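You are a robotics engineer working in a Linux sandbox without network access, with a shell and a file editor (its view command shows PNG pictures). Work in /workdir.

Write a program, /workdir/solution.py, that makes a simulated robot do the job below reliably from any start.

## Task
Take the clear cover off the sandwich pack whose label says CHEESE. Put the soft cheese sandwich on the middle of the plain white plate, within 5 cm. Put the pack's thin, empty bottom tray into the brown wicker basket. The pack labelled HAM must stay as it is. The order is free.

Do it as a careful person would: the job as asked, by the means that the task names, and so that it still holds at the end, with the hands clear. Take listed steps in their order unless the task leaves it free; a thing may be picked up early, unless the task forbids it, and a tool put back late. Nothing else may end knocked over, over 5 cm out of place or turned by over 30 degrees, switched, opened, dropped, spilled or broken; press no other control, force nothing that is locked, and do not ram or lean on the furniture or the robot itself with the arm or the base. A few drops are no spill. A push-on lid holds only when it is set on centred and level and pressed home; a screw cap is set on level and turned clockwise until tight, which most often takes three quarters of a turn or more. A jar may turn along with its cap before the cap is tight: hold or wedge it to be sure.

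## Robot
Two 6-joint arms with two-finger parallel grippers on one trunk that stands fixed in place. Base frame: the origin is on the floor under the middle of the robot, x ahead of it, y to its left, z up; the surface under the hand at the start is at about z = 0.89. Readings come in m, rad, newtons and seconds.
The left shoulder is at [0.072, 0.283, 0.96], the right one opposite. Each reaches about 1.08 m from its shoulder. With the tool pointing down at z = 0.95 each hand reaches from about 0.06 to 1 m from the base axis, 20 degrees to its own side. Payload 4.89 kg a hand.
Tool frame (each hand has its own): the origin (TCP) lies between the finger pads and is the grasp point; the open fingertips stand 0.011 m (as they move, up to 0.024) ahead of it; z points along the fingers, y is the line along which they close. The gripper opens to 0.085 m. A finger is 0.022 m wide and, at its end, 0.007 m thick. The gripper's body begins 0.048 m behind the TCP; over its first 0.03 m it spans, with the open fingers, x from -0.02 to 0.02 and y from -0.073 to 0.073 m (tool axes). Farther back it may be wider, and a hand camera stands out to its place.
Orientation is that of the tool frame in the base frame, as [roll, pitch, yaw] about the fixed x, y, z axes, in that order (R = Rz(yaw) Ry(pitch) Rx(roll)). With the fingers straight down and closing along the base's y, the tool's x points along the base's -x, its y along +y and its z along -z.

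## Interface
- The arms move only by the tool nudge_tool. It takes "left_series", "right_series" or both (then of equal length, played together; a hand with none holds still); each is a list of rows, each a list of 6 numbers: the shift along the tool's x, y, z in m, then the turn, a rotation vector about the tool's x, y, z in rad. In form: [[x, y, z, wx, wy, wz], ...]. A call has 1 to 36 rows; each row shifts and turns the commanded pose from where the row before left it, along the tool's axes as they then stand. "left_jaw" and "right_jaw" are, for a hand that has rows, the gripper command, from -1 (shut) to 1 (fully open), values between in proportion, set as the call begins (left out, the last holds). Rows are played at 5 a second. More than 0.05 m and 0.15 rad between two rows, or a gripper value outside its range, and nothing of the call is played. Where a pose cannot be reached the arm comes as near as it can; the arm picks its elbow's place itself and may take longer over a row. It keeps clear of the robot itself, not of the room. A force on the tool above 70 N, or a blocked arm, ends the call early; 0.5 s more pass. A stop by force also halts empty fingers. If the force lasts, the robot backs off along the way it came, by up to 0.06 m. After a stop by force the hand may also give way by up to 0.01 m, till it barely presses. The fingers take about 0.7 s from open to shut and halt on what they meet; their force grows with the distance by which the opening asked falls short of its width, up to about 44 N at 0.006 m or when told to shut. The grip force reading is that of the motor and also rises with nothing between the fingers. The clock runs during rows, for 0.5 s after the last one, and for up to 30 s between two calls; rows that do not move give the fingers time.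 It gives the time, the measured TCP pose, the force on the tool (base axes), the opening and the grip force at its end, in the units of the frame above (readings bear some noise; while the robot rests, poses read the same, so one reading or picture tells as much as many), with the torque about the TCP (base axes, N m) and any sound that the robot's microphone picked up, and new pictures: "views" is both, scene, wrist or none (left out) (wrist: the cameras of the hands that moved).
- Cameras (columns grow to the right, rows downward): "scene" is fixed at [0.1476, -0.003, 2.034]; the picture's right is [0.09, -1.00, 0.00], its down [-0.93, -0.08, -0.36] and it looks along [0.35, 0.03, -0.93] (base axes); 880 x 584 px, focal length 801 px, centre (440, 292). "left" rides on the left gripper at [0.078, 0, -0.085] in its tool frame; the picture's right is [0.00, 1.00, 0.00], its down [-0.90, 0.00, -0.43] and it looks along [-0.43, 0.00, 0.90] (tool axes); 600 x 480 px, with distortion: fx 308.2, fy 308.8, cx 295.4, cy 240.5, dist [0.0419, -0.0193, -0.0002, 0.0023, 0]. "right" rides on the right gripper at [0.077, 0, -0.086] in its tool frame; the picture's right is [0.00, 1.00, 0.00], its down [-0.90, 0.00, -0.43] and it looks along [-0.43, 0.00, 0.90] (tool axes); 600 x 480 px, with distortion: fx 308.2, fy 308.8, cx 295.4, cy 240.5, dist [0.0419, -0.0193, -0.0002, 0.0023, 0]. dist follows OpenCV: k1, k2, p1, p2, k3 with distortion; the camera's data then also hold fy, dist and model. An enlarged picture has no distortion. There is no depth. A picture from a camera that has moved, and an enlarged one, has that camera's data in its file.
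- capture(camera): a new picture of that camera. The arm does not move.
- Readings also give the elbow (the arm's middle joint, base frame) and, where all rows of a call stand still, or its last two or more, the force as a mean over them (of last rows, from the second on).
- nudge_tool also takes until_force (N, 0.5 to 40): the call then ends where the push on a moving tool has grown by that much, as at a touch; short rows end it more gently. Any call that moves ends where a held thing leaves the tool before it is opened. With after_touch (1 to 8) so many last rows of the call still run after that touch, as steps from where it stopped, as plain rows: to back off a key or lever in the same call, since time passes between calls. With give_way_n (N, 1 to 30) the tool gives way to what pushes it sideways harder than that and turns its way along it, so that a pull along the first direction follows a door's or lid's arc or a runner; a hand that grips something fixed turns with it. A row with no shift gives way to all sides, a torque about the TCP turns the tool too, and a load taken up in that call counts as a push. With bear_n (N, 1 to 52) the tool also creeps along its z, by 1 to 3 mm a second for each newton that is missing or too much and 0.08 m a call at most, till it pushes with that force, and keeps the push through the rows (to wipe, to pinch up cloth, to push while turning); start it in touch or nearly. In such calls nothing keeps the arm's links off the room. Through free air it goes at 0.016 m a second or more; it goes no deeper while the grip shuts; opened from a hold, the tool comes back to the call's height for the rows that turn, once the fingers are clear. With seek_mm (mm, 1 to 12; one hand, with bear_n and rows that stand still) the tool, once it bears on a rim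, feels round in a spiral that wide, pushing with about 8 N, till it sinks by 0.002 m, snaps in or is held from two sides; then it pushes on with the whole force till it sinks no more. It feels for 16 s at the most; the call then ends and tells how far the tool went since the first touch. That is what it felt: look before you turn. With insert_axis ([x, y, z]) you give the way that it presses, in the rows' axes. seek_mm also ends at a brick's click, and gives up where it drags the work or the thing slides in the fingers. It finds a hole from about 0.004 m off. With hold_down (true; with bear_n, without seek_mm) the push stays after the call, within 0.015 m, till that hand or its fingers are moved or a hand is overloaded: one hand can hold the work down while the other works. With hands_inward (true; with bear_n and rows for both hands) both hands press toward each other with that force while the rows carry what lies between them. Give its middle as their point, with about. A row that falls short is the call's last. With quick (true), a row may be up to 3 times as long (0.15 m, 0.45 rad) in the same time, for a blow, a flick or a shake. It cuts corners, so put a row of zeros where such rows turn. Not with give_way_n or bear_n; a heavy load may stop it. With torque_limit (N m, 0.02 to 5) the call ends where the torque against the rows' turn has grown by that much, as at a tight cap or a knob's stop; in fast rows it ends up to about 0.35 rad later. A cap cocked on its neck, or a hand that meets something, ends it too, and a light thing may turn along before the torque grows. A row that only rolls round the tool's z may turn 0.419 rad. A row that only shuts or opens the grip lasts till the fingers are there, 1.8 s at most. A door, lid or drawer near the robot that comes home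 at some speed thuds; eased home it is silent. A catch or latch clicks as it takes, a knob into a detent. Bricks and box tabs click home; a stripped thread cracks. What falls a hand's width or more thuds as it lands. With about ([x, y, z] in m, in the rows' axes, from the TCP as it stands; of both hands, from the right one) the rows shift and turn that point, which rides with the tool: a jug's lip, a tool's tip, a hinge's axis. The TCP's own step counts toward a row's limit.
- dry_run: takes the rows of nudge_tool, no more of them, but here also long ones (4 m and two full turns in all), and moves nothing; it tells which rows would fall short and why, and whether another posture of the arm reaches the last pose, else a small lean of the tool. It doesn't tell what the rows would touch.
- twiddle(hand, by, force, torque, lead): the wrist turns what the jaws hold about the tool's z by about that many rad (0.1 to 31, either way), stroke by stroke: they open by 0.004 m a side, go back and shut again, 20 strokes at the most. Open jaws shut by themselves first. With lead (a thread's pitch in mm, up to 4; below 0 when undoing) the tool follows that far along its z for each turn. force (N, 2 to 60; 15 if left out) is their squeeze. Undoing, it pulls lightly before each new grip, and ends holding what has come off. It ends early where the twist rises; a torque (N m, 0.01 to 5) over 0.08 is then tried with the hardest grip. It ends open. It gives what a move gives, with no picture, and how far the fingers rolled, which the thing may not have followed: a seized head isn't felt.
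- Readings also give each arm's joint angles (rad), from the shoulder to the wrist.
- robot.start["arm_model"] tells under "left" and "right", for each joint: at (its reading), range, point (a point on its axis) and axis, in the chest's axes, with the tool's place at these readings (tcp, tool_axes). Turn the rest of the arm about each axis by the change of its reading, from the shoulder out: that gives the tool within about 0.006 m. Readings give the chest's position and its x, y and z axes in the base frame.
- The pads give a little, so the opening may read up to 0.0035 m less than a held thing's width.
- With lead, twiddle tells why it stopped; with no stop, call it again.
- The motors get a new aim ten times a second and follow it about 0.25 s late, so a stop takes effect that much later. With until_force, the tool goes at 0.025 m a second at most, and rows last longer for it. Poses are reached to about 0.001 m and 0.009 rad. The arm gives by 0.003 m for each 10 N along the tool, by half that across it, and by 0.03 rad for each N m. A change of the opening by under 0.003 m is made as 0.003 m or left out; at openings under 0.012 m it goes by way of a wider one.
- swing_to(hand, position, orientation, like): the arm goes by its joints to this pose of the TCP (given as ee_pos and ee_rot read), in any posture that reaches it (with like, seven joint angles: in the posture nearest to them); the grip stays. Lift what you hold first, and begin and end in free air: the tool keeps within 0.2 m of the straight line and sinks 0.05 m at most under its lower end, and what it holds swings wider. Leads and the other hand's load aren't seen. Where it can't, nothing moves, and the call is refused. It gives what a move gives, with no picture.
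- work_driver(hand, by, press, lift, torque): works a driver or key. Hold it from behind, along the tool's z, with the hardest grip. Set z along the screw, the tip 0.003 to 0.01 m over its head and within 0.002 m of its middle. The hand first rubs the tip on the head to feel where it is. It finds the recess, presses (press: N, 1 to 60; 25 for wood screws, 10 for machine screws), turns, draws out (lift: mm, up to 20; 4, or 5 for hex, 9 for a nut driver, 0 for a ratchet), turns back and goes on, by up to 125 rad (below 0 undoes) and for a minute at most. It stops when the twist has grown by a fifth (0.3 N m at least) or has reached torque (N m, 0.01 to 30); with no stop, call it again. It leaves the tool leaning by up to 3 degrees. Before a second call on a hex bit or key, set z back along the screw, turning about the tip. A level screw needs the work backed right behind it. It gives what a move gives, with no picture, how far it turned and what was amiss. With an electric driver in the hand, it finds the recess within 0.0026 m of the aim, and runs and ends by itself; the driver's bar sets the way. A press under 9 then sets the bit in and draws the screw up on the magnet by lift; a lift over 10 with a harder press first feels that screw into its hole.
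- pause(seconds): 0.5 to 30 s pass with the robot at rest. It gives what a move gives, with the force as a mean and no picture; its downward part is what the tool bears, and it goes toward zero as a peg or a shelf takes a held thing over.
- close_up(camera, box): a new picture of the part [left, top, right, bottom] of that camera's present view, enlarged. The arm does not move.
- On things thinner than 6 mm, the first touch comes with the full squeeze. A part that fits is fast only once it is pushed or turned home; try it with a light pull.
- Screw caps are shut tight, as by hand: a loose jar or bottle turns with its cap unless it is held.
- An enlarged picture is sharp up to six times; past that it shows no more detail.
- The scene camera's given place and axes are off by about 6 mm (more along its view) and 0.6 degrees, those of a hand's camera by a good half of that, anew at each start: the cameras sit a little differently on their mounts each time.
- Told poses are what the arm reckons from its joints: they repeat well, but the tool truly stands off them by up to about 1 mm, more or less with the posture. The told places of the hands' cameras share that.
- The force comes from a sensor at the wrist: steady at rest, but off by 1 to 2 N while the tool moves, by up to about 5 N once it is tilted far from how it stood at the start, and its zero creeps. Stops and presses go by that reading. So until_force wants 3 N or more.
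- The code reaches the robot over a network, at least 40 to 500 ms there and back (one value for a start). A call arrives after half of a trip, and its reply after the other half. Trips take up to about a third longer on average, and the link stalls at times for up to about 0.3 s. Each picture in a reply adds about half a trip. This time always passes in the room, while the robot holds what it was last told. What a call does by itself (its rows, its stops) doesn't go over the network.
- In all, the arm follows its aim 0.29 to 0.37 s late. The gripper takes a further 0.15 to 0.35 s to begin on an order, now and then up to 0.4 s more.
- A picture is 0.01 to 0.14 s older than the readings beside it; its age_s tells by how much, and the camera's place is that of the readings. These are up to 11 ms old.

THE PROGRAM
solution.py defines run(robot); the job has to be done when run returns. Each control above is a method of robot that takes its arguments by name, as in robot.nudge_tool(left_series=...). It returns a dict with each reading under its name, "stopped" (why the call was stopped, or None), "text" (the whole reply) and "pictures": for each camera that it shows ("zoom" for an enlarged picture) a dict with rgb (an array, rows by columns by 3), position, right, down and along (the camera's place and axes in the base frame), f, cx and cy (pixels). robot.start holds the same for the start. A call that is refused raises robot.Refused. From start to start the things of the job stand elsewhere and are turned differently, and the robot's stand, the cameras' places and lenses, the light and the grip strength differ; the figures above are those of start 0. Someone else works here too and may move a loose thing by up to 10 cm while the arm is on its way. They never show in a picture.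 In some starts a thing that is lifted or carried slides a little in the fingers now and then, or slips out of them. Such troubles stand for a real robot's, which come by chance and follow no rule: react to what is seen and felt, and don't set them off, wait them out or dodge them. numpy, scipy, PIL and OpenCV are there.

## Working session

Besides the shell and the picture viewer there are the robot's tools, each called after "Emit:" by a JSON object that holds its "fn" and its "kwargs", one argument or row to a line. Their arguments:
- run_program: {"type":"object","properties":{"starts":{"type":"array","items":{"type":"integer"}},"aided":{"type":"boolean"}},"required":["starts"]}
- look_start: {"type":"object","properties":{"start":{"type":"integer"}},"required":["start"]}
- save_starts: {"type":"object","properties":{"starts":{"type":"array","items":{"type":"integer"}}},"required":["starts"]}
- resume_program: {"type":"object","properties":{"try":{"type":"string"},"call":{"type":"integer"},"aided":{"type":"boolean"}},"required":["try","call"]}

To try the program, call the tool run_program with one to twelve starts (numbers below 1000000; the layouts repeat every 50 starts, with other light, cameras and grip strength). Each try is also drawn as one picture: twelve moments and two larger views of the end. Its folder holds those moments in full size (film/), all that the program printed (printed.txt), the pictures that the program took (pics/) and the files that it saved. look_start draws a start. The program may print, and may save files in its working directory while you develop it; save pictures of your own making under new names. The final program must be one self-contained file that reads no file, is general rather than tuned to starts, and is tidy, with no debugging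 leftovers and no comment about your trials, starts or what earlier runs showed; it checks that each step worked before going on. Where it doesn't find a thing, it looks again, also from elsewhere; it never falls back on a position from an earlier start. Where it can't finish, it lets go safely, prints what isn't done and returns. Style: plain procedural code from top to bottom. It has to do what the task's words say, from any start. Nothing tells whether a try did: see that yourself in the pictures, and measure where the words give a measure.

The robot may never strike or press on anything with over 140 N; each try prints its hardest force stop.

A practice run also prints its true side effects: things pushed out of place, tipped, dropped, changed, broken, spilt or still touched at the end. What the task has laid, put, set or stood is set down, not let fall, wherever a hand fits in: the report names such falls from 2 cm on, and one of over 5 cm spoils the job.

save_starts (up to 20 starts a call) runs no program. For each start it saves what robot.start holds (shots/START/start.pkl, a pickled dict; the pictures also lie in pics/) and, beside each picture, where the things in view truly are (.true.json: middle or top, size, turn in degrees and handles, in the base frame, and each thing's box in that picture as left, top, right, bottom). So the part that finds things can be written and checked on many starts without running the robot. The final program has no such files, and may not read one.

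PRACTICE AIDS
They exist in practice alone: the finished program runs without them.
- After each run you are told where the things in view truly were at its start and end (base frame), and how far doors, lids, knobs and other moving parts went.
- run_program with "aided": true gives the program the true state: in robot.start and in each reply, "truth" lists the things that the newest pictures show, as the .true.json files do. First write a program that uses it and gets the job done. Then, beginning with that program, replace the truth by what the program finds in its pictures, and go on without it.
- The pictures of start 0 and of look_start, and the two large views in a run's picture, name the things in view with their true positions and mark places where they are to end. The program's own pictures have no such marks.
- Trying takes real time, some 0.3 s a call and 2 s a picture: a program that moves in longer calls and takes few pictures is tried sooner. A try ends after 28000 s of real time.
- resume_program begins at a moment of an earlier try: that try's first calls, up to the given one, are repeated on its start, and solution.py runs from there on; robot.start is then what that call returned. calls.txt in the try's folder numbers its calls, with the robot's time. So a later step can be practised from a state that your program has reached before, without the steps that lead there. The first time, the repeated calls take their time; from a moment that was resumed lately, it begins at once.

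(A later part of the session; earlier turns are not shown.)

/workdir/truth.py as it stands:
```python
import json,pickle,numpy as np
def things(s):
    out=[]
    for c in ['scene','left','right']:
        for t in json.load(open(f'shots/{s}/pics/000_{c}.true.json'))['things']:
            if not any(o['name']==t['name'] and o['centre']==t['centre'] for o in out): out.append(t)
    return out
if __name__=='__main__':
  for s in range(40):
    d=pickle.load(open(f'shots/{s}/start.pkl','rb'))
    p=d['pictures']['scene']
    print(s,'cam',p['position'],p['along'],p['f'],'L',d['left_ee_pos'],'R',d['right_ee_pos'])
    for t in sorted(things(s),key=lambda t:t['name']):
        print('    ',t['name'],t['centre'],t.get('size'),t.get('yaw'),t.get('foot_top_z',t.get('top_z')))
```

View /workdir/pics/sheet0.png

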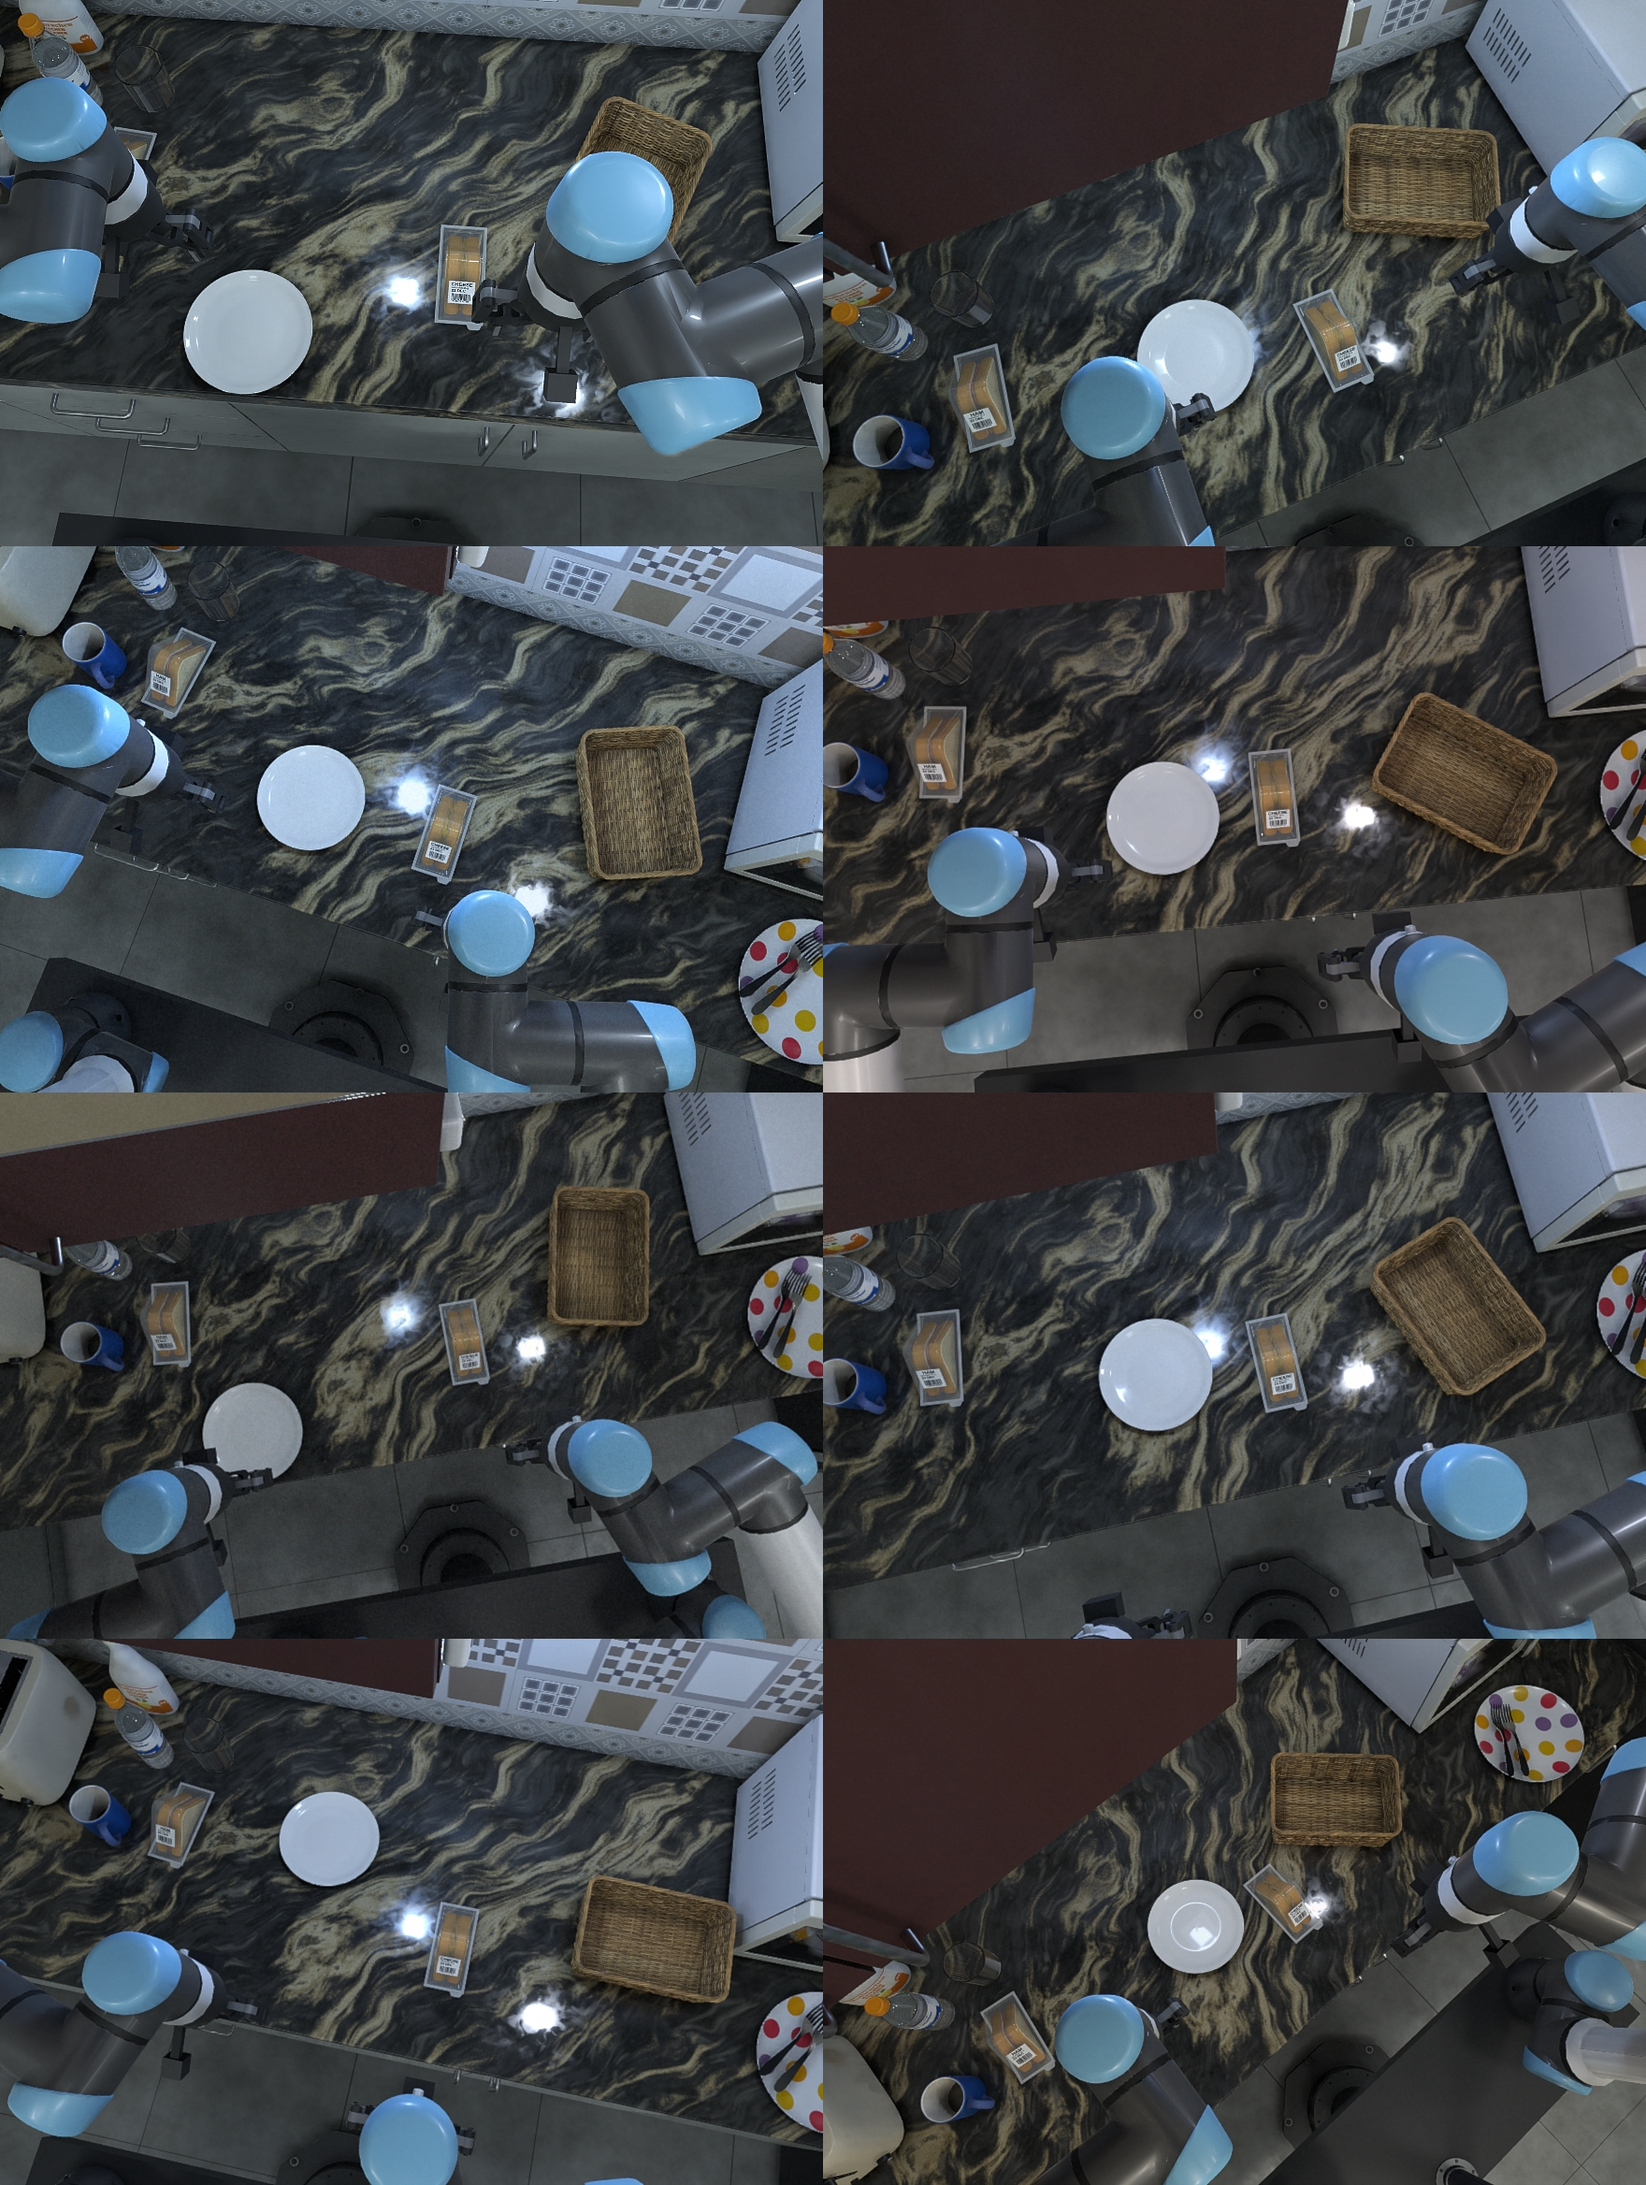

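```bash
cd /workdir; python3 -c "
from truth import *
for s in range(40):
    d=pickle.load(open(f'shots/{s}/start.pkl','rb'))
    p=d['pictures']['scene']
    T={}
    for t in things(s): T.setdefault(t['name'],t)
    g=lambda n:(T[n]['centre'][:2],T[n].get('yaw')) if n in T else None
    print(s,np.round(p['position'],2),'pack',g('sandwich pack'),'plate',g('side plate')[0],'bask',g('wicker basket'), [n for n in T if n not in ('sandwich pack','side plate','wicker basket','cheese sandwich','sandwich pack cover')])
"
python3 -c "
from PIL import Image
import json
im=Image.new('RGB',(1600,800))
for i,s in enumerate([0,1,11,19]):
    t=[t for t in json.load(open(f'shots/{s}/pics/000_scene.true.json'))['things'] if t['name']=='cheese sandwich'][0]
    b=t['box'];cx=(b[0]+b[2])//2;cy=(b[1]+b[3])//2
    im.paste(Image.open(f'shots/{s}/pics/000_scene.png').crop((cx-80,cy-80,cx+80,cy+80)).resize((400,400),Image.LANCZOS),(400*i,0))
    im.paste(Image.open(f'shots/{[11,19,24,20][i]}/pics/000_scene.png').resize((400,266)),(400*i,400))
im.save('pics/a.png')
"
```

```text
0 [ 0.15 -0.    2.03] pack ([0.57, -0.05], -90.0) plate [0.449, 0.275] bask ([0.713, -0.303], -23.0) ['ham sandwich']
1 [0.39 0.21 2.04] pack ([0.57, -0.05], -90.0) plate [0.633, 0.18] bask ([0.763, -0.301], -117.0) []
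2 [ 0.41 -0.09  2.09] pack ([0.62, -0.1], -90.0) plate [0.604, 0.155] bask ([0.765, -0.407], 22.0) []
3 [0.46 0.03 2.08] pack ([0.62, -0.05], -90.0) plate [0.601, 0.15] bask ([0.617, -0.365], 55.0) []
4 [0.53 0.08 2.14] pack ([0.67, -0.05], -90.0) plate [0.56, 0.4] bask ([0.781, -0.329], 168.0) []
5 [0.49 0.01 2.09] pack ([0.67, -0.1], -90.0) plate [0.694, 0.113] bask ([0.687, -0.413], -159.0) []
6 [ 0.42 -0.14  2.07] pack ([0.67, -0.15], -90.0) plate [0.836, 0.131] bask ([0.743, -0.501], -92.0) []
7 [0.4  0.19 2.03] pack ([0.57, -0.1], -90.0) plate [0.65, 0.072] bask ([0.66, -0.319], 48.0) []
8 [ 0.45 -0.28  2.11] pack ([0.62, -0.15], -90.0) plate [0.578, 0.04] bask ([0.794, -0.47], -23.0) []
9 [ 0.4  -0.15  2.07] pack ([0.62, -0.15], -90.0) plate [0.723, 0.174] bask ([0.799, -0.409], 56.0) []
10 [ 0.32 -0.22  2.05] pack ([0.62, -0.15], -90.0) plate [0.72, 0.157] bask ([0.737, -0.435], 65.0) []
11 [ 0.7  -0.79  1.74] pack ([0.62, -0.05], -90.0) plate [0.678, 0.267] bask ([0.827, -0.32], 76.0) []
12 [ 0.38 -0.24  2.07] pack ([0.57, -0.15], -90.0) plate [0.486, 0.082] bask ([0.659, -0.364], 118.0) []
13 [0.39 0.09 2.06] pack ([0.62, -0.15], -90.0) plate [0.813, 0.1] bask ([0.852, -0.431], 97.0) []
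14 [0.42 0.18 2.11] pack ([0.62, -0.1], -90.0) plate [0.542, 0.393] bask ([0.726, -0.341], 124.0) []
15 [0.38 0.02 2.06] pack ([0.62, -0.1], -90.0) plate [0.755, 0.093] bask ([0.775, -0.369], -67.0) []
16 [ 0.41 -0.19  2.06] pack ([0.62, -0.05], -90.0) plate [0.521, 0.247] bask ([0.763, -0.271], 22.0) []
17 [0.45 0.26 2.33] pack ([0.62, -0.1], -90.0) plate [0.748, 0.112] bask ([0.645, -0.317], 30.0) []
18 [ 0.52 -0.15  2.13] pack ([0.67, -0.1], -90.0) plate [0.737, 0.156] bask ([0.943, -0.362], 125.0) []
19 [ 0.62 -0.98  1.66] pack ([0.62, -0.15], -90.0) plate [0.563, 0.04] bask ([0.823, -0.414], 133.0) []
20 [ 0.37 -0.36  2.03] pack ([0.57, -0.15], -90.0) plate [0.743, 0.15] bask ([0.637, -0.483], -86.0) []
21 [ 0.46 -0.14  2.07] pack ([0.67, -0.1], -90.0) plate [0.677, 0.187] bask ([0.647, -0.387], -113.0) []
22 [ 0.37 -0.02  2.09] pack ([0.62, -0.1], -90.0) plate [0.487, 0.173] bask ([0.864, -0.341], -178.0) []
23 [ 0.25 -0.08  2.07] pack ([0.57, -0.05], -90.0) plate [0.493, 0.353] bask ([0.784, -0.263], -113.0) []
24 [0.43 0.18 2.07] pack ([0.62, -0.1], -90.0) plate [0.672, 0.093] bask ([0.911, -0.37], -61.0) []
25 [0.43 0.23 2.05] pack ([0.67, -0.1], -90.0) plate [0.689, 0.154] bask ([0.861, -0.413], -106.0) []
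26 [ 0.49 -0.02  2.04] pack ([0.67, -0.05], -90.0) plate [0.784, 0.159] bask ([0.712, -0.328], -8.0) []
27 [ 0.43 -0.43  2.34] pack ([0.57, -0.05], -90.0) plate [0.584, 0.24] bask ([0.685, -0.271], 128.0) ['ham sandwich', 'mug', 'tumbler', 'still water bottle']
28 [ 0.47 -0.18  2.1 ] pack ([0.62, -0.1], -90.0) plate [0.636, 0.173] bask ([0.808, -0.44], 9.0) []
29 [0.46 0.27 2.05] pack ([0.62, -0.05], -90.0) plate [0.565, 0.175] bask ([0.875, -0.262], -15.0) []
30 [ 0.41 -0.11  2.03] pack ([0.62, -0.1], -90.0) plate [0.673, 0.198] bask ([0.671, -0.377], -178.0) []
31 [0.31 0.07 2.06] pack ([0.67, -0.05], -90.0) plate [0.672, 0.199] bask ([0.695, -0.37], -144.0) []
32 [ 0.36 -0.16  2.12] pack ([0.57, -0.1], -90.0) plate [0.474, 0.114] bask ([0.615, -0.445], 157.0) []
33 [ 0.48 -0.15  2.11] pack ([0.62, -0.05], -90.0) plate [0.525, 0.462] bask ([0.651, -0.307], 12.0) []
34 [0.48 0.1  2.05] pack ([0.62, -0.05], -90.0) plate [0.728, 0.177] bask ([0.714, -0.313], 74.0) []
35 [ 0.96 -0.67  1.74] pack ([0.62, -0.1], -90.0) plate [0.646, 0.166] bask ([0.727, -0.344], 11.0) []
36 [ 0.39 -0.17  2.07] pack ([0.57, -0.05], -90.0) plate [0.586, 0.227] bask ([0.745, -0.316], 54.0) []
37 [0.51 0.1  2.14] pack ([0.67, -0.1], -90.0) plate [0.564, 0.346] bask ([0.781, -0.442], -3.0) []
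38 [ 0.29 -0.05  2.04] pack ([0.67, -0.15], -90.0) plate [0.762, 0.098] bask ([0.869, -0.378], 150.0) []
39 [ 0.41 -0.34  2.05] pack ([0.67, -0.1], -90.0) plate [0.559, 0.264] bask ([0.678, -0.399], 22.0) []
```

View /workdir/pics/a.png

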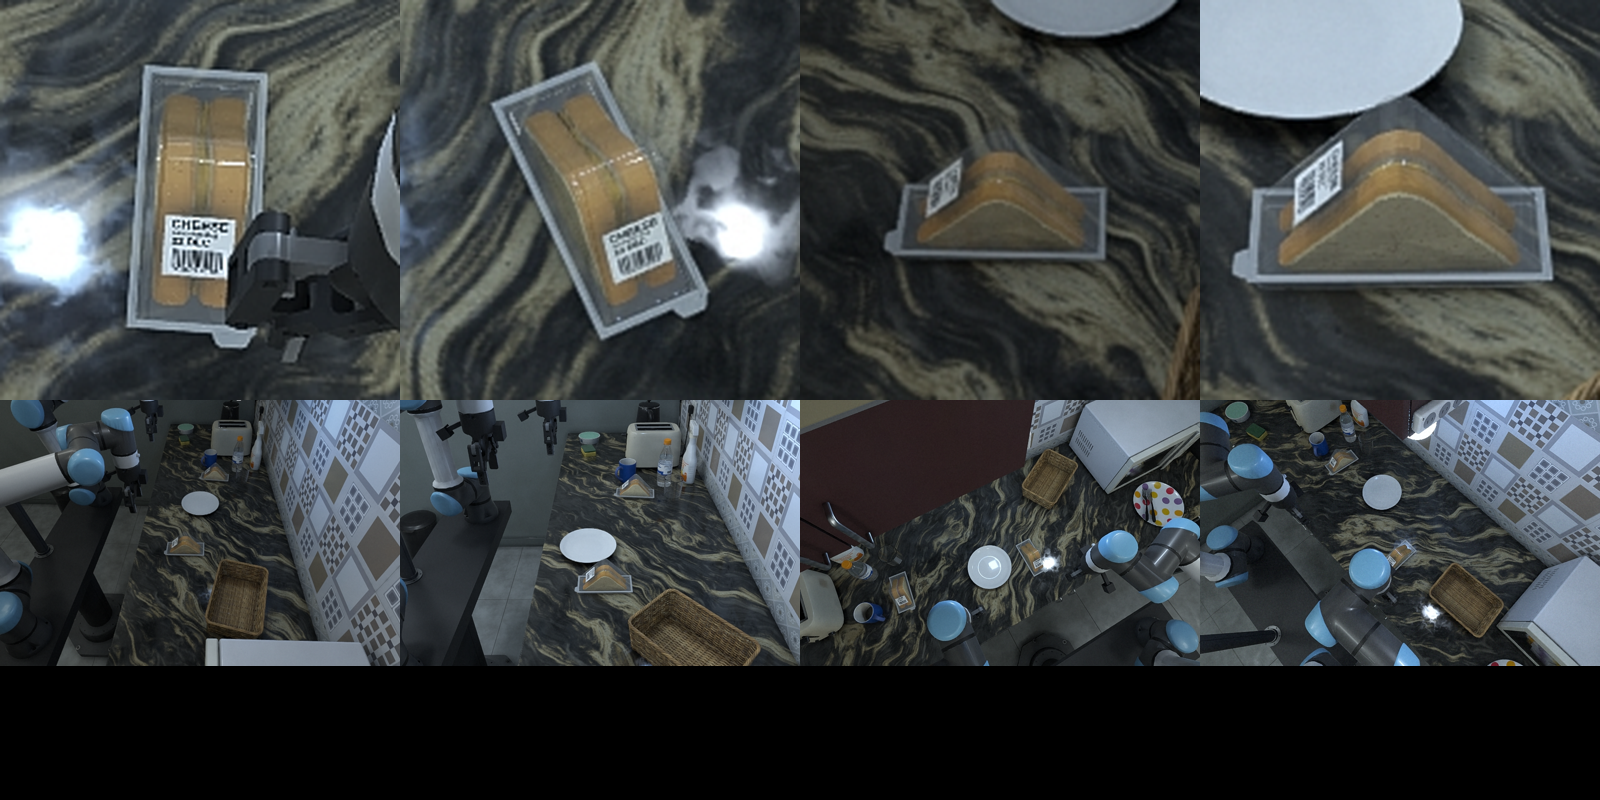

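```bash
cd /workdir; cat > lib.py <<'E'
import numpy as np, cv2, pickle
from scipy.spatial.transform import Rotation as Rot
S={}
def note(r):
    S['r']=r
    return r
def pose(h):
    r=S['r']; return np.array(r[h+'_ee_pos'],float), Rot.from_euler('xyz',r[h+'_ee_rot']).as_matrix()
def down(yaw=0,pitch=0,roll=0):
    return Rot.from_euler('z',yaw,degrees=True).as_matrix()@Rot.from_euler('y',pitch,degrees=True).as_matrix()@Rot.from_euler('x',roll,degrees=True).as_matrix()@np.diag([-1.,1,-1])
def rows_to(p0,R0,p1,R1,step=0.04,turn=0.13):
    rv=Rot.from_matrix(R0.T@R1).as_rotvec()
    n=max(1,int(np.ceil(max(np.linalg.norm(p1-p0)/step,np.linalg.norm(rv)/turn))))
    rows=[];R=R0
    for i in range(n):
        rows.append([float(v) for v in np.r_[R.T@(p1-p0)/n,rv/n]])
        R=R@Rot.from_rotvec(rv/n).as_matrix()
    return rows
def show(h,tag=''):
    r=S['r']
    print(tag,'t',r['clock'],h,r[h+'_ee_pos'],r[h+'_ee_rot'],'F',r[h+'_wrist_force'],'M',r[h+'_moment'],'gap',r[h+'_finger_gap'],'grip',r[h+'_grasp_force'],'stop',r['stopped'],[ (k,v) for k,v in r.items() if 'sound' in k or 'heard' in k])
def go(robot,h,p=None,R=None,jaw=None,step=0.04,turn=0.13,d=None,still=0,tag='',**kw):
    p0,R0=pose(h)
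    p=p0 if p is None else np.array(p,float)
    if d is not None: p=p+np.array(d)
    R=R0 if R is None else R
    rows=rows_to(p0,R0,p,R,step,turn)+[[0.]*6]*still
    while rows:
        a={h+'_series':rows[:36]}; rows=rows[36:]
        if jaw is not None: a[h+'_jaw']=float(np.clip(jaw/0.085*2-1,-1,1))
        k=dict(kw)
        if rows: k.pop('views',None)
        r=note(robot.nudge_tool(**a,**k))
        if r['stopped']: break
    show(h,tag)
    return r
def grip(robot,h,w,n=1,tag='grip',**kw):
    r=note(robot.nudge_tool(**{h+'_series':[[0.]*6]*n,h+'_jaw':float(np.clip(w/0.085*2-1,-1,1))},**kw))
    show(h,tag)
    return r
def truth(r,name,near=None):
    T=[t for t in r['truth'] if t['name']==name]
    if near is not None: T.sort(key=lambda t:np.linalg.norm(np.array(t['centre'][:2])-np.array(near[:2])))
    return T[0] if T else None
E
cat > mk.sh <<'E'
#!/bin/bash
cat lib.py $1 > solution.py
E
chmod +x mk.sh
cat > e1.py <<'E'
def run(robot):
    note(robot.start)
    print(robot.start['truth'])
    c=np.array(truth(robot.start,'sandwich pack')['centre'])
    h='right'
    r=go(robot,h,[c[0]-0.02,c[1],1.10],down(),views='both')
    print(r['text']); print(r.keys())
    robot.close_up(camera=h,box=[200,100,400,340])
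    r=go(robot,h,[c[0]-0.04,c[1],1.03],down(),views='both')
    # side view
    r=go(robot,h,[c[0],c[1]-0.06,1.08],down(90,0))
    r=go(robot,h,[c[0],c[1]-0.10,1.02],down(90,-25),views='both')
    robot.close_up(camera=h,box=[150,120,300,270])
    robot.close_up(camera=h,box=[300,120,450,270])
    r=go(robot,h,[c[0],c[1],1.1],down())
    r=go(robot,h,[c[0]-0.16,c[1],1.0],down(0,-30),views='both')
    robot.close_up(camera=h,box=[200,120,400,300])
E
./mk.sh e1.py
```

```text
(no output)
```

Emit:
{"fn": "run_program", "kwargs": {
  "starts": [4],
  "aided": true
}}

```text
start 4: the program ran to its end; ended at 14 s after 10 calls; force stops 0; side effects: none; picture: runs/004_start4/film.png
truly, at the start (base frame, m): sandwich pack middle [0.67, -0.05, 0.894], turned -90.0 degrees; cheese sandwich middle [0.669, -0.051, 0.915]; side plate middle [0.56, 0.4, 0.9], turned -121.0 degrees; wicker basket middle [0.781, -0.329, 0.939], turned 168.0 degrees; sandwich pack cover middle [0.666, -0.05, 0.939], turned -90.0 degrees
truly, at the end (base frame, m): sandwich pack middle [0.67, -0.05, 0.894], turned -90.0 degrees; cheese sandwich middle [0.669, -0.051, 0.915]; side plate middle [0.56, 0.4, 0.9], turned -121.0 degrees; wicker basket middle [0.781, -0.329, 0.939], turned 168.0 degrees; sandwich pack cover middle [0.666, -0.05, 0.939], turned -90.0 degrees
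, -0.074, 0.899]], 'top_z': 0.956}, {'name': 'side plate', 'centre': [0.56, 0.4, 0.9], 'size': [0.2, 0.197, 0.02], 'yaw': -121.0, 'tilt': 0, 'foot_top_z': [0.89, 0.91]}, {'name': 'wicker basket', 'centre': [0.781, -0.329, 0.939], 'size': [0.27, 0.188, 0.098], 'yaw': 168.0, 'tilt': 0, 'foot_top_z': [0.89, 0.987]}, {'name': 'sandwich pack cover', 'centre': [0.666, -0.05, 0.939], 'size': [0.076, 0.176, 0.08], 'yaw': -90.0, 'tilt': 0, 'foot_top_z': [0.899, 0.979]}]
 t 1.9 right [0.6499, -0.0497, 1.1002] [-3.14, -0.002, 3.141] F [-0.6, 0.1, 0.3] M [-0.02, -0.12, 0.01] gap 0.0853 grip 0.0 stop None []
clock: 1.9
left_ee_pos: [0.4875, 0.3576, 1.2395]
left_ee_rot: [3.141, 0.0, 3.141]
left_wrist_force: [-0.2, -0.2, 0.1]
left_moment: [0.03, -0.03, -0.02]
left_finger_gap: 0.0853
left_grasp_force: 0.1
left_joint angles: [-0.169, -0.161, 0.0, 1.468, 1.307, 1.571, -0.171]
left_elbow: [-0.0051, 0.4021, 1.3801]
right_ee_pos: [0.6499, -0.0497, 1.1002]
right_ee_rot: [-3.14, -0.002, 3.141]
right_wrist_force: [-0.6, 0.1, 0.3]
right_moment: [-0.02, -0.12, 0.01]
right_finger_gap: 0.0853
right_grasp_force: 0.0
right_joint angles: [0.367, 0.469, 0.0, 1.094, 1.56, 1.571, 0.367]
right_elbow: [0.2369, -0.345, 1.3389]
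right joints allow a turn about the tool's z of: [2.618, -3.316]
chest position: [-0.0001, -0.0002, 0.96]
chest axes: [[1.0, 0.0001, 0.0], [-0.0001, 1.0, 0.0], [0.0, 0.0, 1.0]]
dict_keys(['stopped', 'text', 'clock', 'left_ee_pos', 'left_ee_rot', 'left_wrist_force', 'left_moment', 'left_finger_gap', 'left_grasp_force', 'left_joint angles', 'left_elbow', 'right_ee_pos', 'right_ee_rot', 'right_wrist_force', 'right_moment', 'right_finger_gap', 'right_grasp_force', 'right_joint angles', 'right_elbow', "right joints allow a turn about the tool's z of", 'chest position', 'chest axes', 'truth', 'pictures'])
 t 3.3 right [0.6293, -0.0499, 1.0296] [3.141, 0.0, 3.141] F [-0.1, -0.1, 0.3] M [0.01, -0.02, 0.01] gap 0.0853 grip 0.0 stop None []
 t 6.7 right [0.6705, -0.1094, 1.0796] [3.14, 0.002, -1.567] F [-0.3, 0.1, -0.1] M [-0.01, -0.05, 0.01] gap 0.0853 grip 0.0 stop None []
 t 8.3 right [0.6706, -0.1506, 1.0217] [-3.138, 0.436, -1.574] F [0.1, -0.4, 0.6] M [0.04, -0.04, 0.05] gap 0.0853 grip 0.1 stop None []
 t 12.0 right [0.6692, -0.0495, 1.0994] [-3.138, 0.003, -3.136] F [-0.6, -0.1, -0.1] M [0.04, -0.08, 0.0] gap 0.0853 grip 0.0 stop None []
 t 13.8 right [0.5101, -0.0497, 1.0009] [3.133, 0.522, 3.138] F [-0.3, 0.4, 0.8] M [0.01, 0.07, -0.02] gap 0.0853 grip 0.0 stop None []
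```

```bash
cd /workdir; ls runs/004_start4 runs/004_start4/pics; cat runs/004_start4/calls.txt | cut -c1-200; cat > sheet.py <<'E'
import sys,glob
from PIL import Image,ImageDraw
def sheet(files,out,cols=3,w=600,h=480):
    rows=(len(files)+cols-1)//cols
    im=Image.new('RGB',(cols*w,rows*h))
    for i,f in enumerate(files):
        a=Image.open(f).convert('RGB'); s=min(w/a.width,h/a.height); a=a.resize((int(a.width*s),int(a.height*s)),Image.LANCZOS)
        ImageDraw.Draw(a).text((3,3),f.split('/')[1][-10:]+' '+f.split('/')[-1],fill=(255,255,0))
        im.paste(a,(w*(i%cols),h*(i//cols)))
    im.save(out)
if __name__=='__main__':
    cols=int(sys.argv[1]); w=int(sys.argv[2])
    sheet(sys.argv[3:],'pics/a.png',cols,w,int(w*0.8))
E
python3 sheet.py 3 600 $(ls runs/004_start4/pics/*.png | grep -E 'right|zoom' | grep -v 000_)
```

```text
runs/004_start4:
calls.txt
film
film.png
pics
printed.txt
solution.py

runs/004_start4/pics:
000_left.json
000_left.png
000_right.json
000_right.png
000_scene.json
000_scene.png
001_right.json
001_right.png
001_scene.json
001_scene.png
002_zoom.json
002_zoom.png
003_right.json
003_right.png
003_scene.json
003_scene.png
005_right.json
005_right.png
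005_scene.json
005_scene.png
006_zoom.json
006_zoom.png
007_zoom.json
007_zoom.png
009_right.json
009_right.png
009_scene.json
009_scene.png
010_zoom.json
010_zoom.png
1 1.9 s nudge_tool
2 2.1 s close_up
3 3.3 s nudge_tool
4 6.7 s nudge_tool
5 8.3 s nudge_tool
6 8.5 s close_up
7 8.6 s close_up
8 12.0 s nudge_tool
9 13.8 s nudge_tool
10 13.9 s close_up
```

View /workdir/pics/a.png

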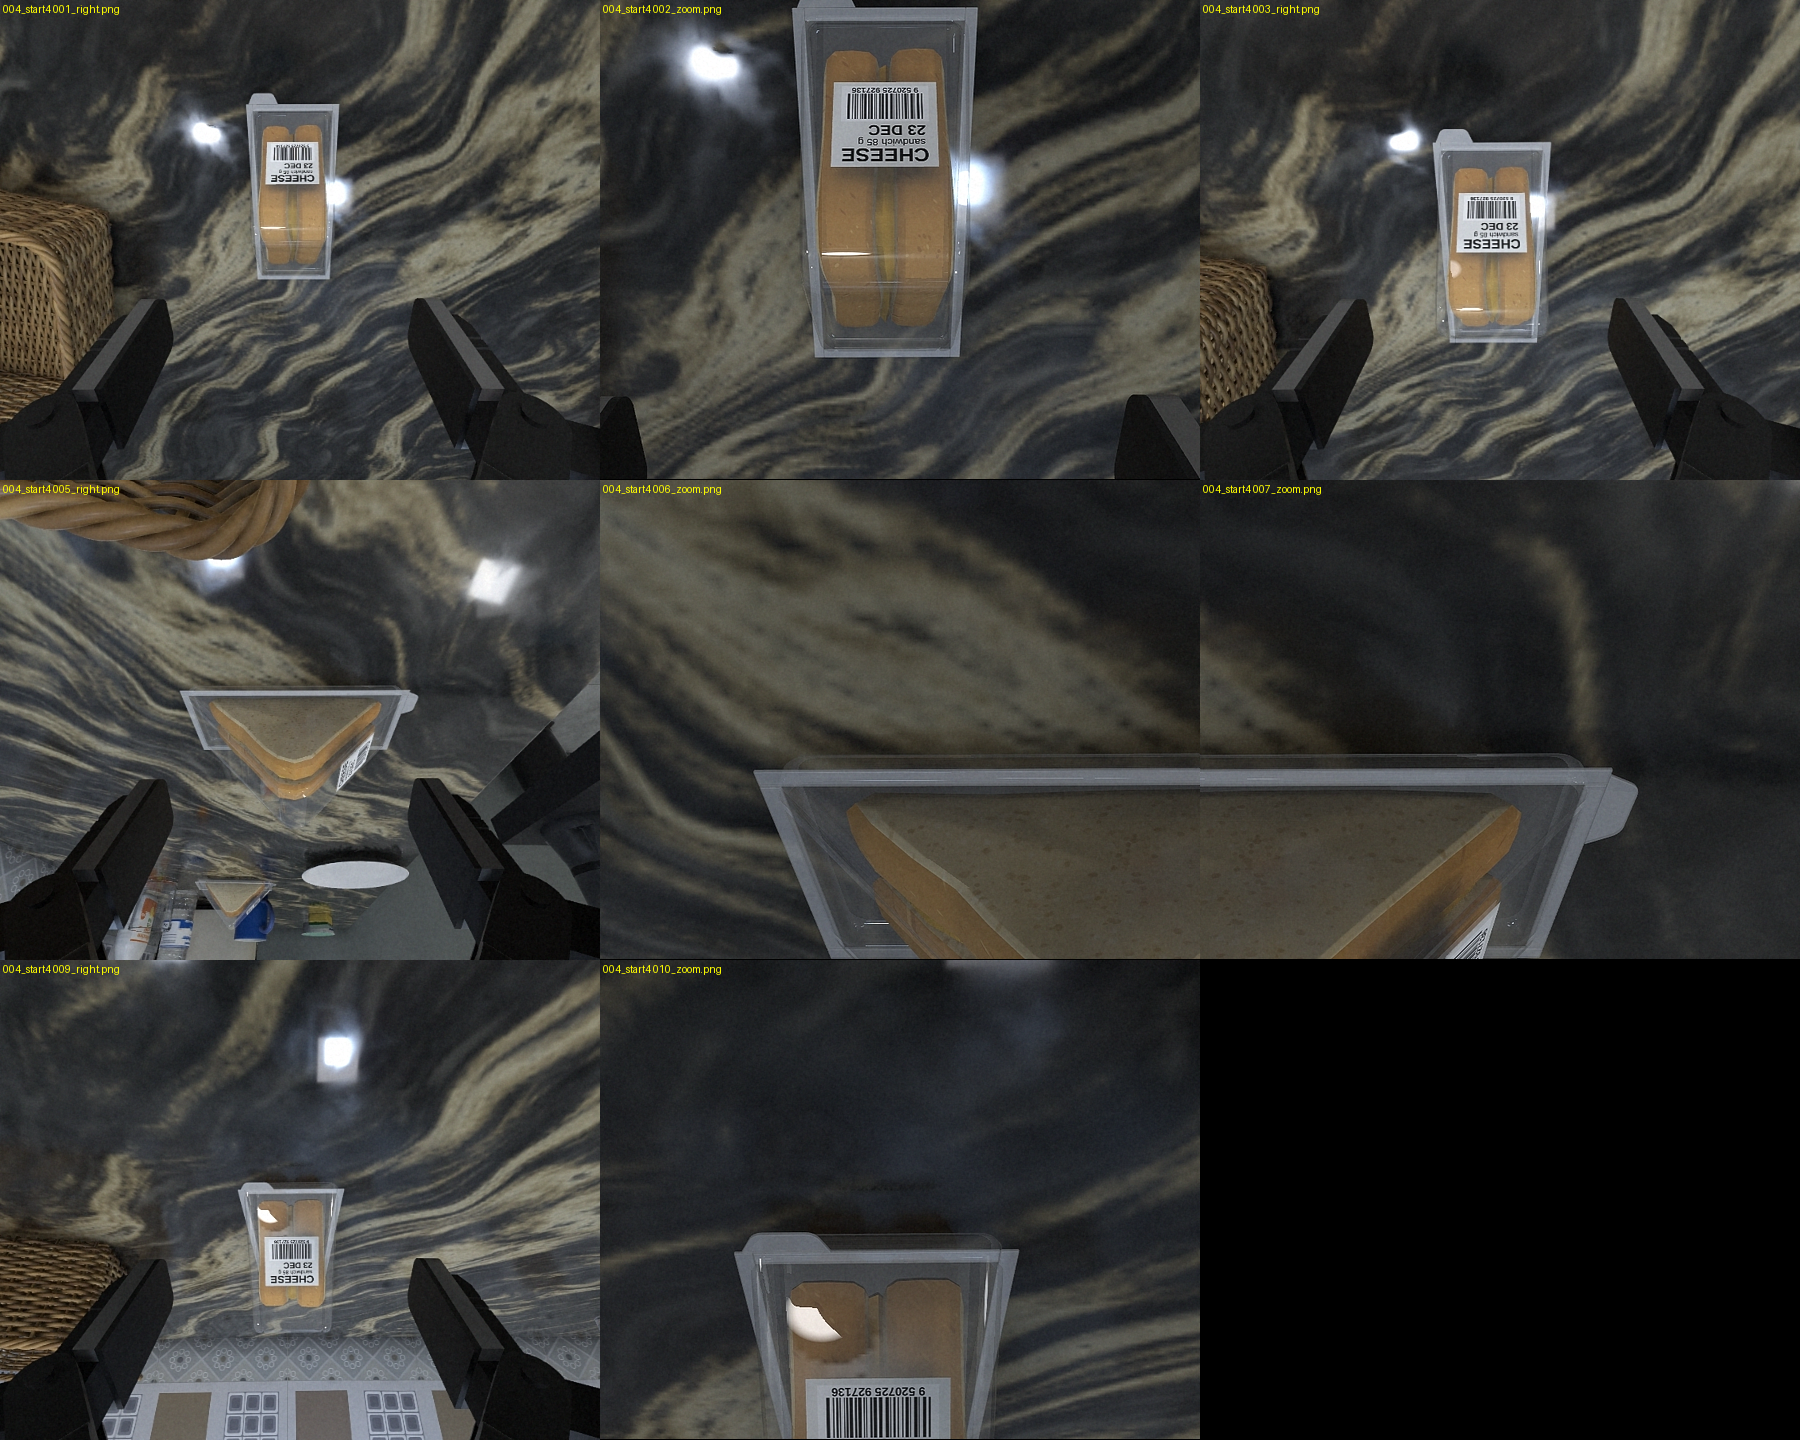

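```bash
cd /workdir; cat > e2.py <<'E'
def tr(r,names=('sandwich pack','cheese sandwich','sandwich pack cover')):
    for t in r['truth']:
        if t['name'] in names and t['centre'][1]<0.47: print('   ',{k:v for k,v in t.items() if k!='size'})
def run(robot):
    note(robot.start)
    c=np.array(truth(robot.start,'sandwich pack')['centre'])
    h='right'
    r=go(robot,h,[c[0],c[1],1.05],down())
    r=go(robot,h,[c[0],c[1],0.95],down(),step=0.02,views='wrist',still=2)
    for w in [0.074,0.071,0.068,0.065,0.062,0.059,0.056]:
        r=grip(robot,h,w,3)
        if r['right_grasp_force']>8: break
    r=go(robot,h,d=[0,0,0.004],still=3,views='both'); tr(r)
    r=go(robot,h,d=[0,0,0.01],still=3,views='both'); tr(r)
    r=go(robot,h,d=[0,0,0.03],step=0.01,still=3,views='both'); tr(r)
    r=go(robot,h,d=[0,0,0.05],step=0.01,still=3,views='both'); tr(r)
    print(r['text'])
E
./mk.sh e2.py
```

```text
(no output)
```

Emit:
{"fn": "run_program", "kwargs": {
  "starts": [4],
  "aided": true
}}

```text
start 4: the program ran to its end; ended at 20 s after 11 calls; force stops 0; side effects: pack/cap is still touched; picture: runs/005_start4/film.png
truly, at the start (base frame, m): sandwich pack middle [0.67, -0.05, 0.894], turned -90.0 degrees; cheese sandwich middle [0.669, -0.051, 0.915]; side plate middle [0.56, 0.4, 0.9], turned -121.0 degrees; wicker basket middle [0.781, -0.329, 0.939], turned 168.0 degrees; sandwich pack cover middle [0.666, -0.05, 0.939], turned -90.0 degrees
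truly, at the end (base frame, m): sandwich pack middle [0.67, -0.05, 0.988], turned -90.0 degrees; cheese sandwich middle [0.669, -0.051, 1.009]; side plate middle [0.56, 0.4, 0.9], turned -121.0 degrees; wicker basket middle [0.781, -0.329, 0.939], turned 168.0 degrees; sandwich pack cover middle [0.666, -0.05, 1.033], turned -90.0 degrees
0, 3.141] F [-0.4, -0.2, -1.1] M [0.03, -0.05, -0.01] gap 0.0664 grip 17.0 stop None []
    {'name': 'sandwich pack', 'centre': [0.67, -0.051, 0.908], 'yaw': -90.0, 'tilt': 0, 'foot_top_z': [0.903, 0.912]}
    {'name': 'cheese sandwich', 'centre': [0.669, -0.051, 0.929], 'corners': [[0.733, -0.075, 0.913], [0.732, -0.027, 0.912], [0.606, -0.027, 0.912], [0.606, -0.074, 0.912]], 'top_z': 0.97}
    {'name': 'sandwich pack cover', 'centre': [0.666, -0.051, 0.953], 'yaw': -90.0, 'tilt': 0, 'foot_top_z': [0.912, 0.993]}
 t 17.1 right [0.6699, -0.0507, 0.9933] [3.141, 0.0, 3.141] F [-0.2, -0.1, -1.3] M [0.02, -0.03, 0.0] gap 0.0664 grip 17.3 stop None []
    {'name': 'sandwich pack', 'centre': [0.67, -0.051, 0.938], 'yaw': -90.0, 'tilt': 0, 'foot_top_z': [0.934, 0.943]}
    {'name': 'cheese sandwich', 'centre': [0.669, -0.051, 0.959], 'corners': [[0.733, -0.075, 0.943], [0.732, -0.027, 0.943], [0.606, -0.027, 0.942], [0.606, -0.074, 0.943]], 'top_z': 1.0}
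    {'name': 'sandwich pack cover', 'centre': [0.666, -0.051, 0.983], 'yaw': -90.0, 'tilt': 0, 'foot_top_z': [0.943, 1.023]}
 t 19.5 right [0.6702, -0.0503, 1.0434] [3.141, 0.0, 3.141] F [-0.3, -0.2, -1.5] M [0.05, -0.06, 0.01] gap 0.0664 grip 16.8 stop None []
    {'name': 'sandwich pack', 'centre': [0.67, -0.05, 0.988], 'yaw': -90.0, 'tilt': 0, 'foot_top_z': [0.984, 0.993]}
    {'name': 'cheese sandwich', 'centre': [0.669, -0.051, 1.009], 'corners': [[0.733, -0.074, 0.993], [0.732, -0.027, 0.993], [0.606, -0.026, 0.992], [0.606, -0.074, 0.993]], 'top_z': 1.05}
    {'name': 'sandwich pack cover', 'centre': [0.666, -0.05, 1.033], 'yaw': -90.0, 'tilt': 0, 'foot_top_z': [0.993, 1.073]}
clock: 19.5
left_ee_pos: [0.4876, 0.3575, 1.2394]
left_ee_rot: [3.141, 0.0, 3.141]
left_wrist_force: [0.1, 0.4, 0.0]
left_mean force: [0.2, 0.14, 0.11]
left_moment: [-0.04, 0.0, 0.0]
left_finger_gap: 0.0853
left_grasp_force: 0.1
left_joint angles: [-0.171, -0.159, 0.0, 1.468, 1.307, 1.571, -0.171]
left_elbow: [-0.0051, 0.4021, 1.3801]
right_ee_pos: [0.6702, -0.0503, 1.0434]
right_ee_rot: [3.141, 0.0, 3.141]
right_wrist_force: [-0.3, -0.2, -1.5]
right_mean force: [-0.5, 0.0, -1.37]
right_moment: [0.05, -0.06, 0.01]
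right_finger_gap: 0.0664
right_grasp_force: 16.8
right_joint angles: [0.356, 0.52, 0.0, 1.162, 1.682, 1.571, 0.356]
right_elbow: [0.2551, -0.34, 1.3289]
right joints allow a turn about the tool's z of: [2.618, -3.316]
chest position: [-0.0001, -0.0002, 0.96]
chest axes: [[1.0, 0.0, 0.0], [0.0, 1.0, 0.0], [0.0, 0.0, 1.0]]
```

```bash
cd /workdir; d=$(ls -d runs/* | tail -1); cat $d/printed.txt | head -40;  python3 sheet.py 3 500 $(ls $d/pics/*.png | grep -E 'right|zoom' | grep -v 000_)
```

```text
 t 2.1 right [0.67, -0.0494, 1.0509] [3.141, -0.002, 3.141] F [-0.4, 0.1, 0.2] M [-0.01, -0.08, 0.01] gap 0.0853 grip 0.0 stop None []
 t 4.5 right [0.6706, -0.0504, 0.9495] [3.141, 0.0, 3.141] F [-0.2, 0.1, 0.3] M [-0.01, -0.03, 0.01] gap 0.0853 grip 0.0 stop None []
grip t 6.0 right [0.6706, -0.0504, 0.9496] [3.141, 0.0, 3.141] F [-0.2, 0.0, 0.1] M [0.01, -0.04, 0.0] gap 0.0743 grip 0.0 stop None []
grip t 7.4 right [0.6706, -0.0505, 0.9495] [3.141, 0.0, 3.141] F [-0.2, 0.0, 0.0] M [0.01, -0.04, 0.01] gap 0.0712 grip 0.2 stop None []
grip t 8.7 right [0.6705, -0.0505, 0.9495] [3.141, 0.0, 3.141] F [-0.4, 0.1, 0.0] M [-0.01, -0.05, 0.01] gap 0.0685 grip 0.0 stop None []
grip t 10.1 right [0.6705, -0.0505, 0.9497] [3.141, 0.0, 3.141] F [-0.2, 0.0, 0.4] M [-0.01, -0.03, 0.01] gap 0.0664 grip 2.6 stop None []
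grip t 11.6 right [0.6705, -0.0504, 0.9498] [3.141, 0.0, 3.141] F [-0.3, 0.0, 0.2] M [-0.01, -0.05, 0.01] gap 0.0664 grip 16.7 stop None []
 t 13.2 right [0.6703, -0.0503, 0.9531] [3.141, 0.0, 3.141] F [-0.4, -0.1, -1.1] M [0.02, -0.05, 0.01] gap 0.0664 grip 16.5 stop None []
    {'name': 'sandwich pack', 'centre': [0.67, -0.051, 0.898], 'yaw': -90.0, 'tilt': 0, 'foot_top_z': [0.893, 0.902]}
    {'name': 'cheese sandwich', 'centre': [0.669, -0.051, 0.919], 'corners': [[0.733, -0.075, 0.903], [0.732, -0.027, 0.902], [0.606, -0.027, 0.902], [0.606, -0.074, 0.902]], 'top_z': 0.96}
    {'name': 'sandwich pack cover', 'centre': [0.666, -0.051, 0.942], 'yaw': -90.0, 'tilt': 0, 'foot_top_z': [0.902, 0.982]}
 t 14.8 right [0.6704, -0.0505, 0.9634] [3.141, 0.0, 3.141] F [-0.4, -0.2, -1.1] M [0.03, -0.05, -0.01] gap 0.0664 grip 17.0 stop None []
    {'name': 'sandwich pack', 'centre': [0.67, -0.051, 0.908], 'yaw': -90.0, 'tilt': 0, 'foot_top_z': [0.903, 0.912]}
    {'name': 'cheese sandwich', 'centre': [0.669, -0.051, 0.929], 'corners': [[0.733, -0.075, 0.913], [0.732, -0.027, 0.912], [0.606, -0.027, 0.912], [0.606, -0.074, 0.912]], 'top_z': 0.97}
    {'name': 'sandwich pack cover', 'centre': [0.666, -0.051, 0.953], 'yaw': -90.0, 'tilt': 0, 'foot_top_z': [0.912, 0.993]}
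 t 17.1 right [0.6699, -0.0507, 0.9933] [3.141, 0.0, 3.141] F [-0.2, -0.1, -1.3] M [0.02, -0.03, 0.0] gap 0.0664 grip 17.3 stop None []
    {'name': 'sandwich pack', 'centre': [0.67, -0.051, 0.938], 'yaw': -90.0, 'tilt': 0, 'foot_top_z': [0.934, 0.943]}
    {'name': 'cheese sandwich', 'centre': [0.669, -0.051, 0.959], 'corners': [[0.733, -0.075, 0.943], [0.732, -0.027, 0.943], [0.606, -0.027, 0.942], [0.606, -0.074, 0.943]], 'top_z': 1.0}
    {'name': 'sandwich pack cover', 'centre': [0.666, -0.051, 0.983], 'yaw': -90.0, 'tilt': 0, 'foot_top_z': [0.943, 1.023]}
 t 19.5 right [0.6702, -0.0503, 1.0434] [3.141, 0.0, 3.141] F [-0.3, -0.2, -1.5] M [0.05, -0.06, 0.01] gap 0.0664 grip 16.8 stop None []
    {'name': 'sandwich pack', 'centre': [0.67, -0.05, 0.988], 'yaw': -90.0, 'tilt': 0, 'foot_top_z': [0.984, 0.993]}
    {'name': 'cheese sandwich', 'centre': [0.669, -0.051, 1.009], 'corners': [[0.733, -0.074, 0.993], [0.732, -0.027, 0.993], [0.606, -0.026, 0.992], [0.606, -0.074, 0.993]], 'top_z': 1.05}
    {'name': 'sandwich pack cover', 'centre': [0.666, -0.05, 1.033], 'yaw': -90.0, 'tilt': 0, 'foot_top_z': [0.993, 1.073]}
clock: 19.5
left_ee_pos: [0.4876, 0.3575, 1.2394]
left_ee_rot: [3.141, 0.0, 3.141]
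left_wrist_force: [0.1, 0.4, 0.0]
left_mean force: [0.2, 0.14, 0.11]
left_moment: [-0.04, 0.0, 0.0]
left_finger_gap: 0.0853
left_grasp_force: 0.1
left_joint angles: [-0.171, -0.159, 0.0, 1.468, 1.307, 1.571, -0.171]
left_elbow: [-0.0051, 0.4021, 1.3801]
right_ee_pos: [0.6702, -0.0503, 1.0434]
right_ee_rot: [3.141, 0.0, 3.141]
right_wrist_force: [-0.3, -0.2, -1.5]
right_mean force: [-0.5, 0.0, -1.37]
right_moment: [0.05, -0.06, 0.01]
right_finger_gap: 0.0664
right_grasp_force: 16.8
```

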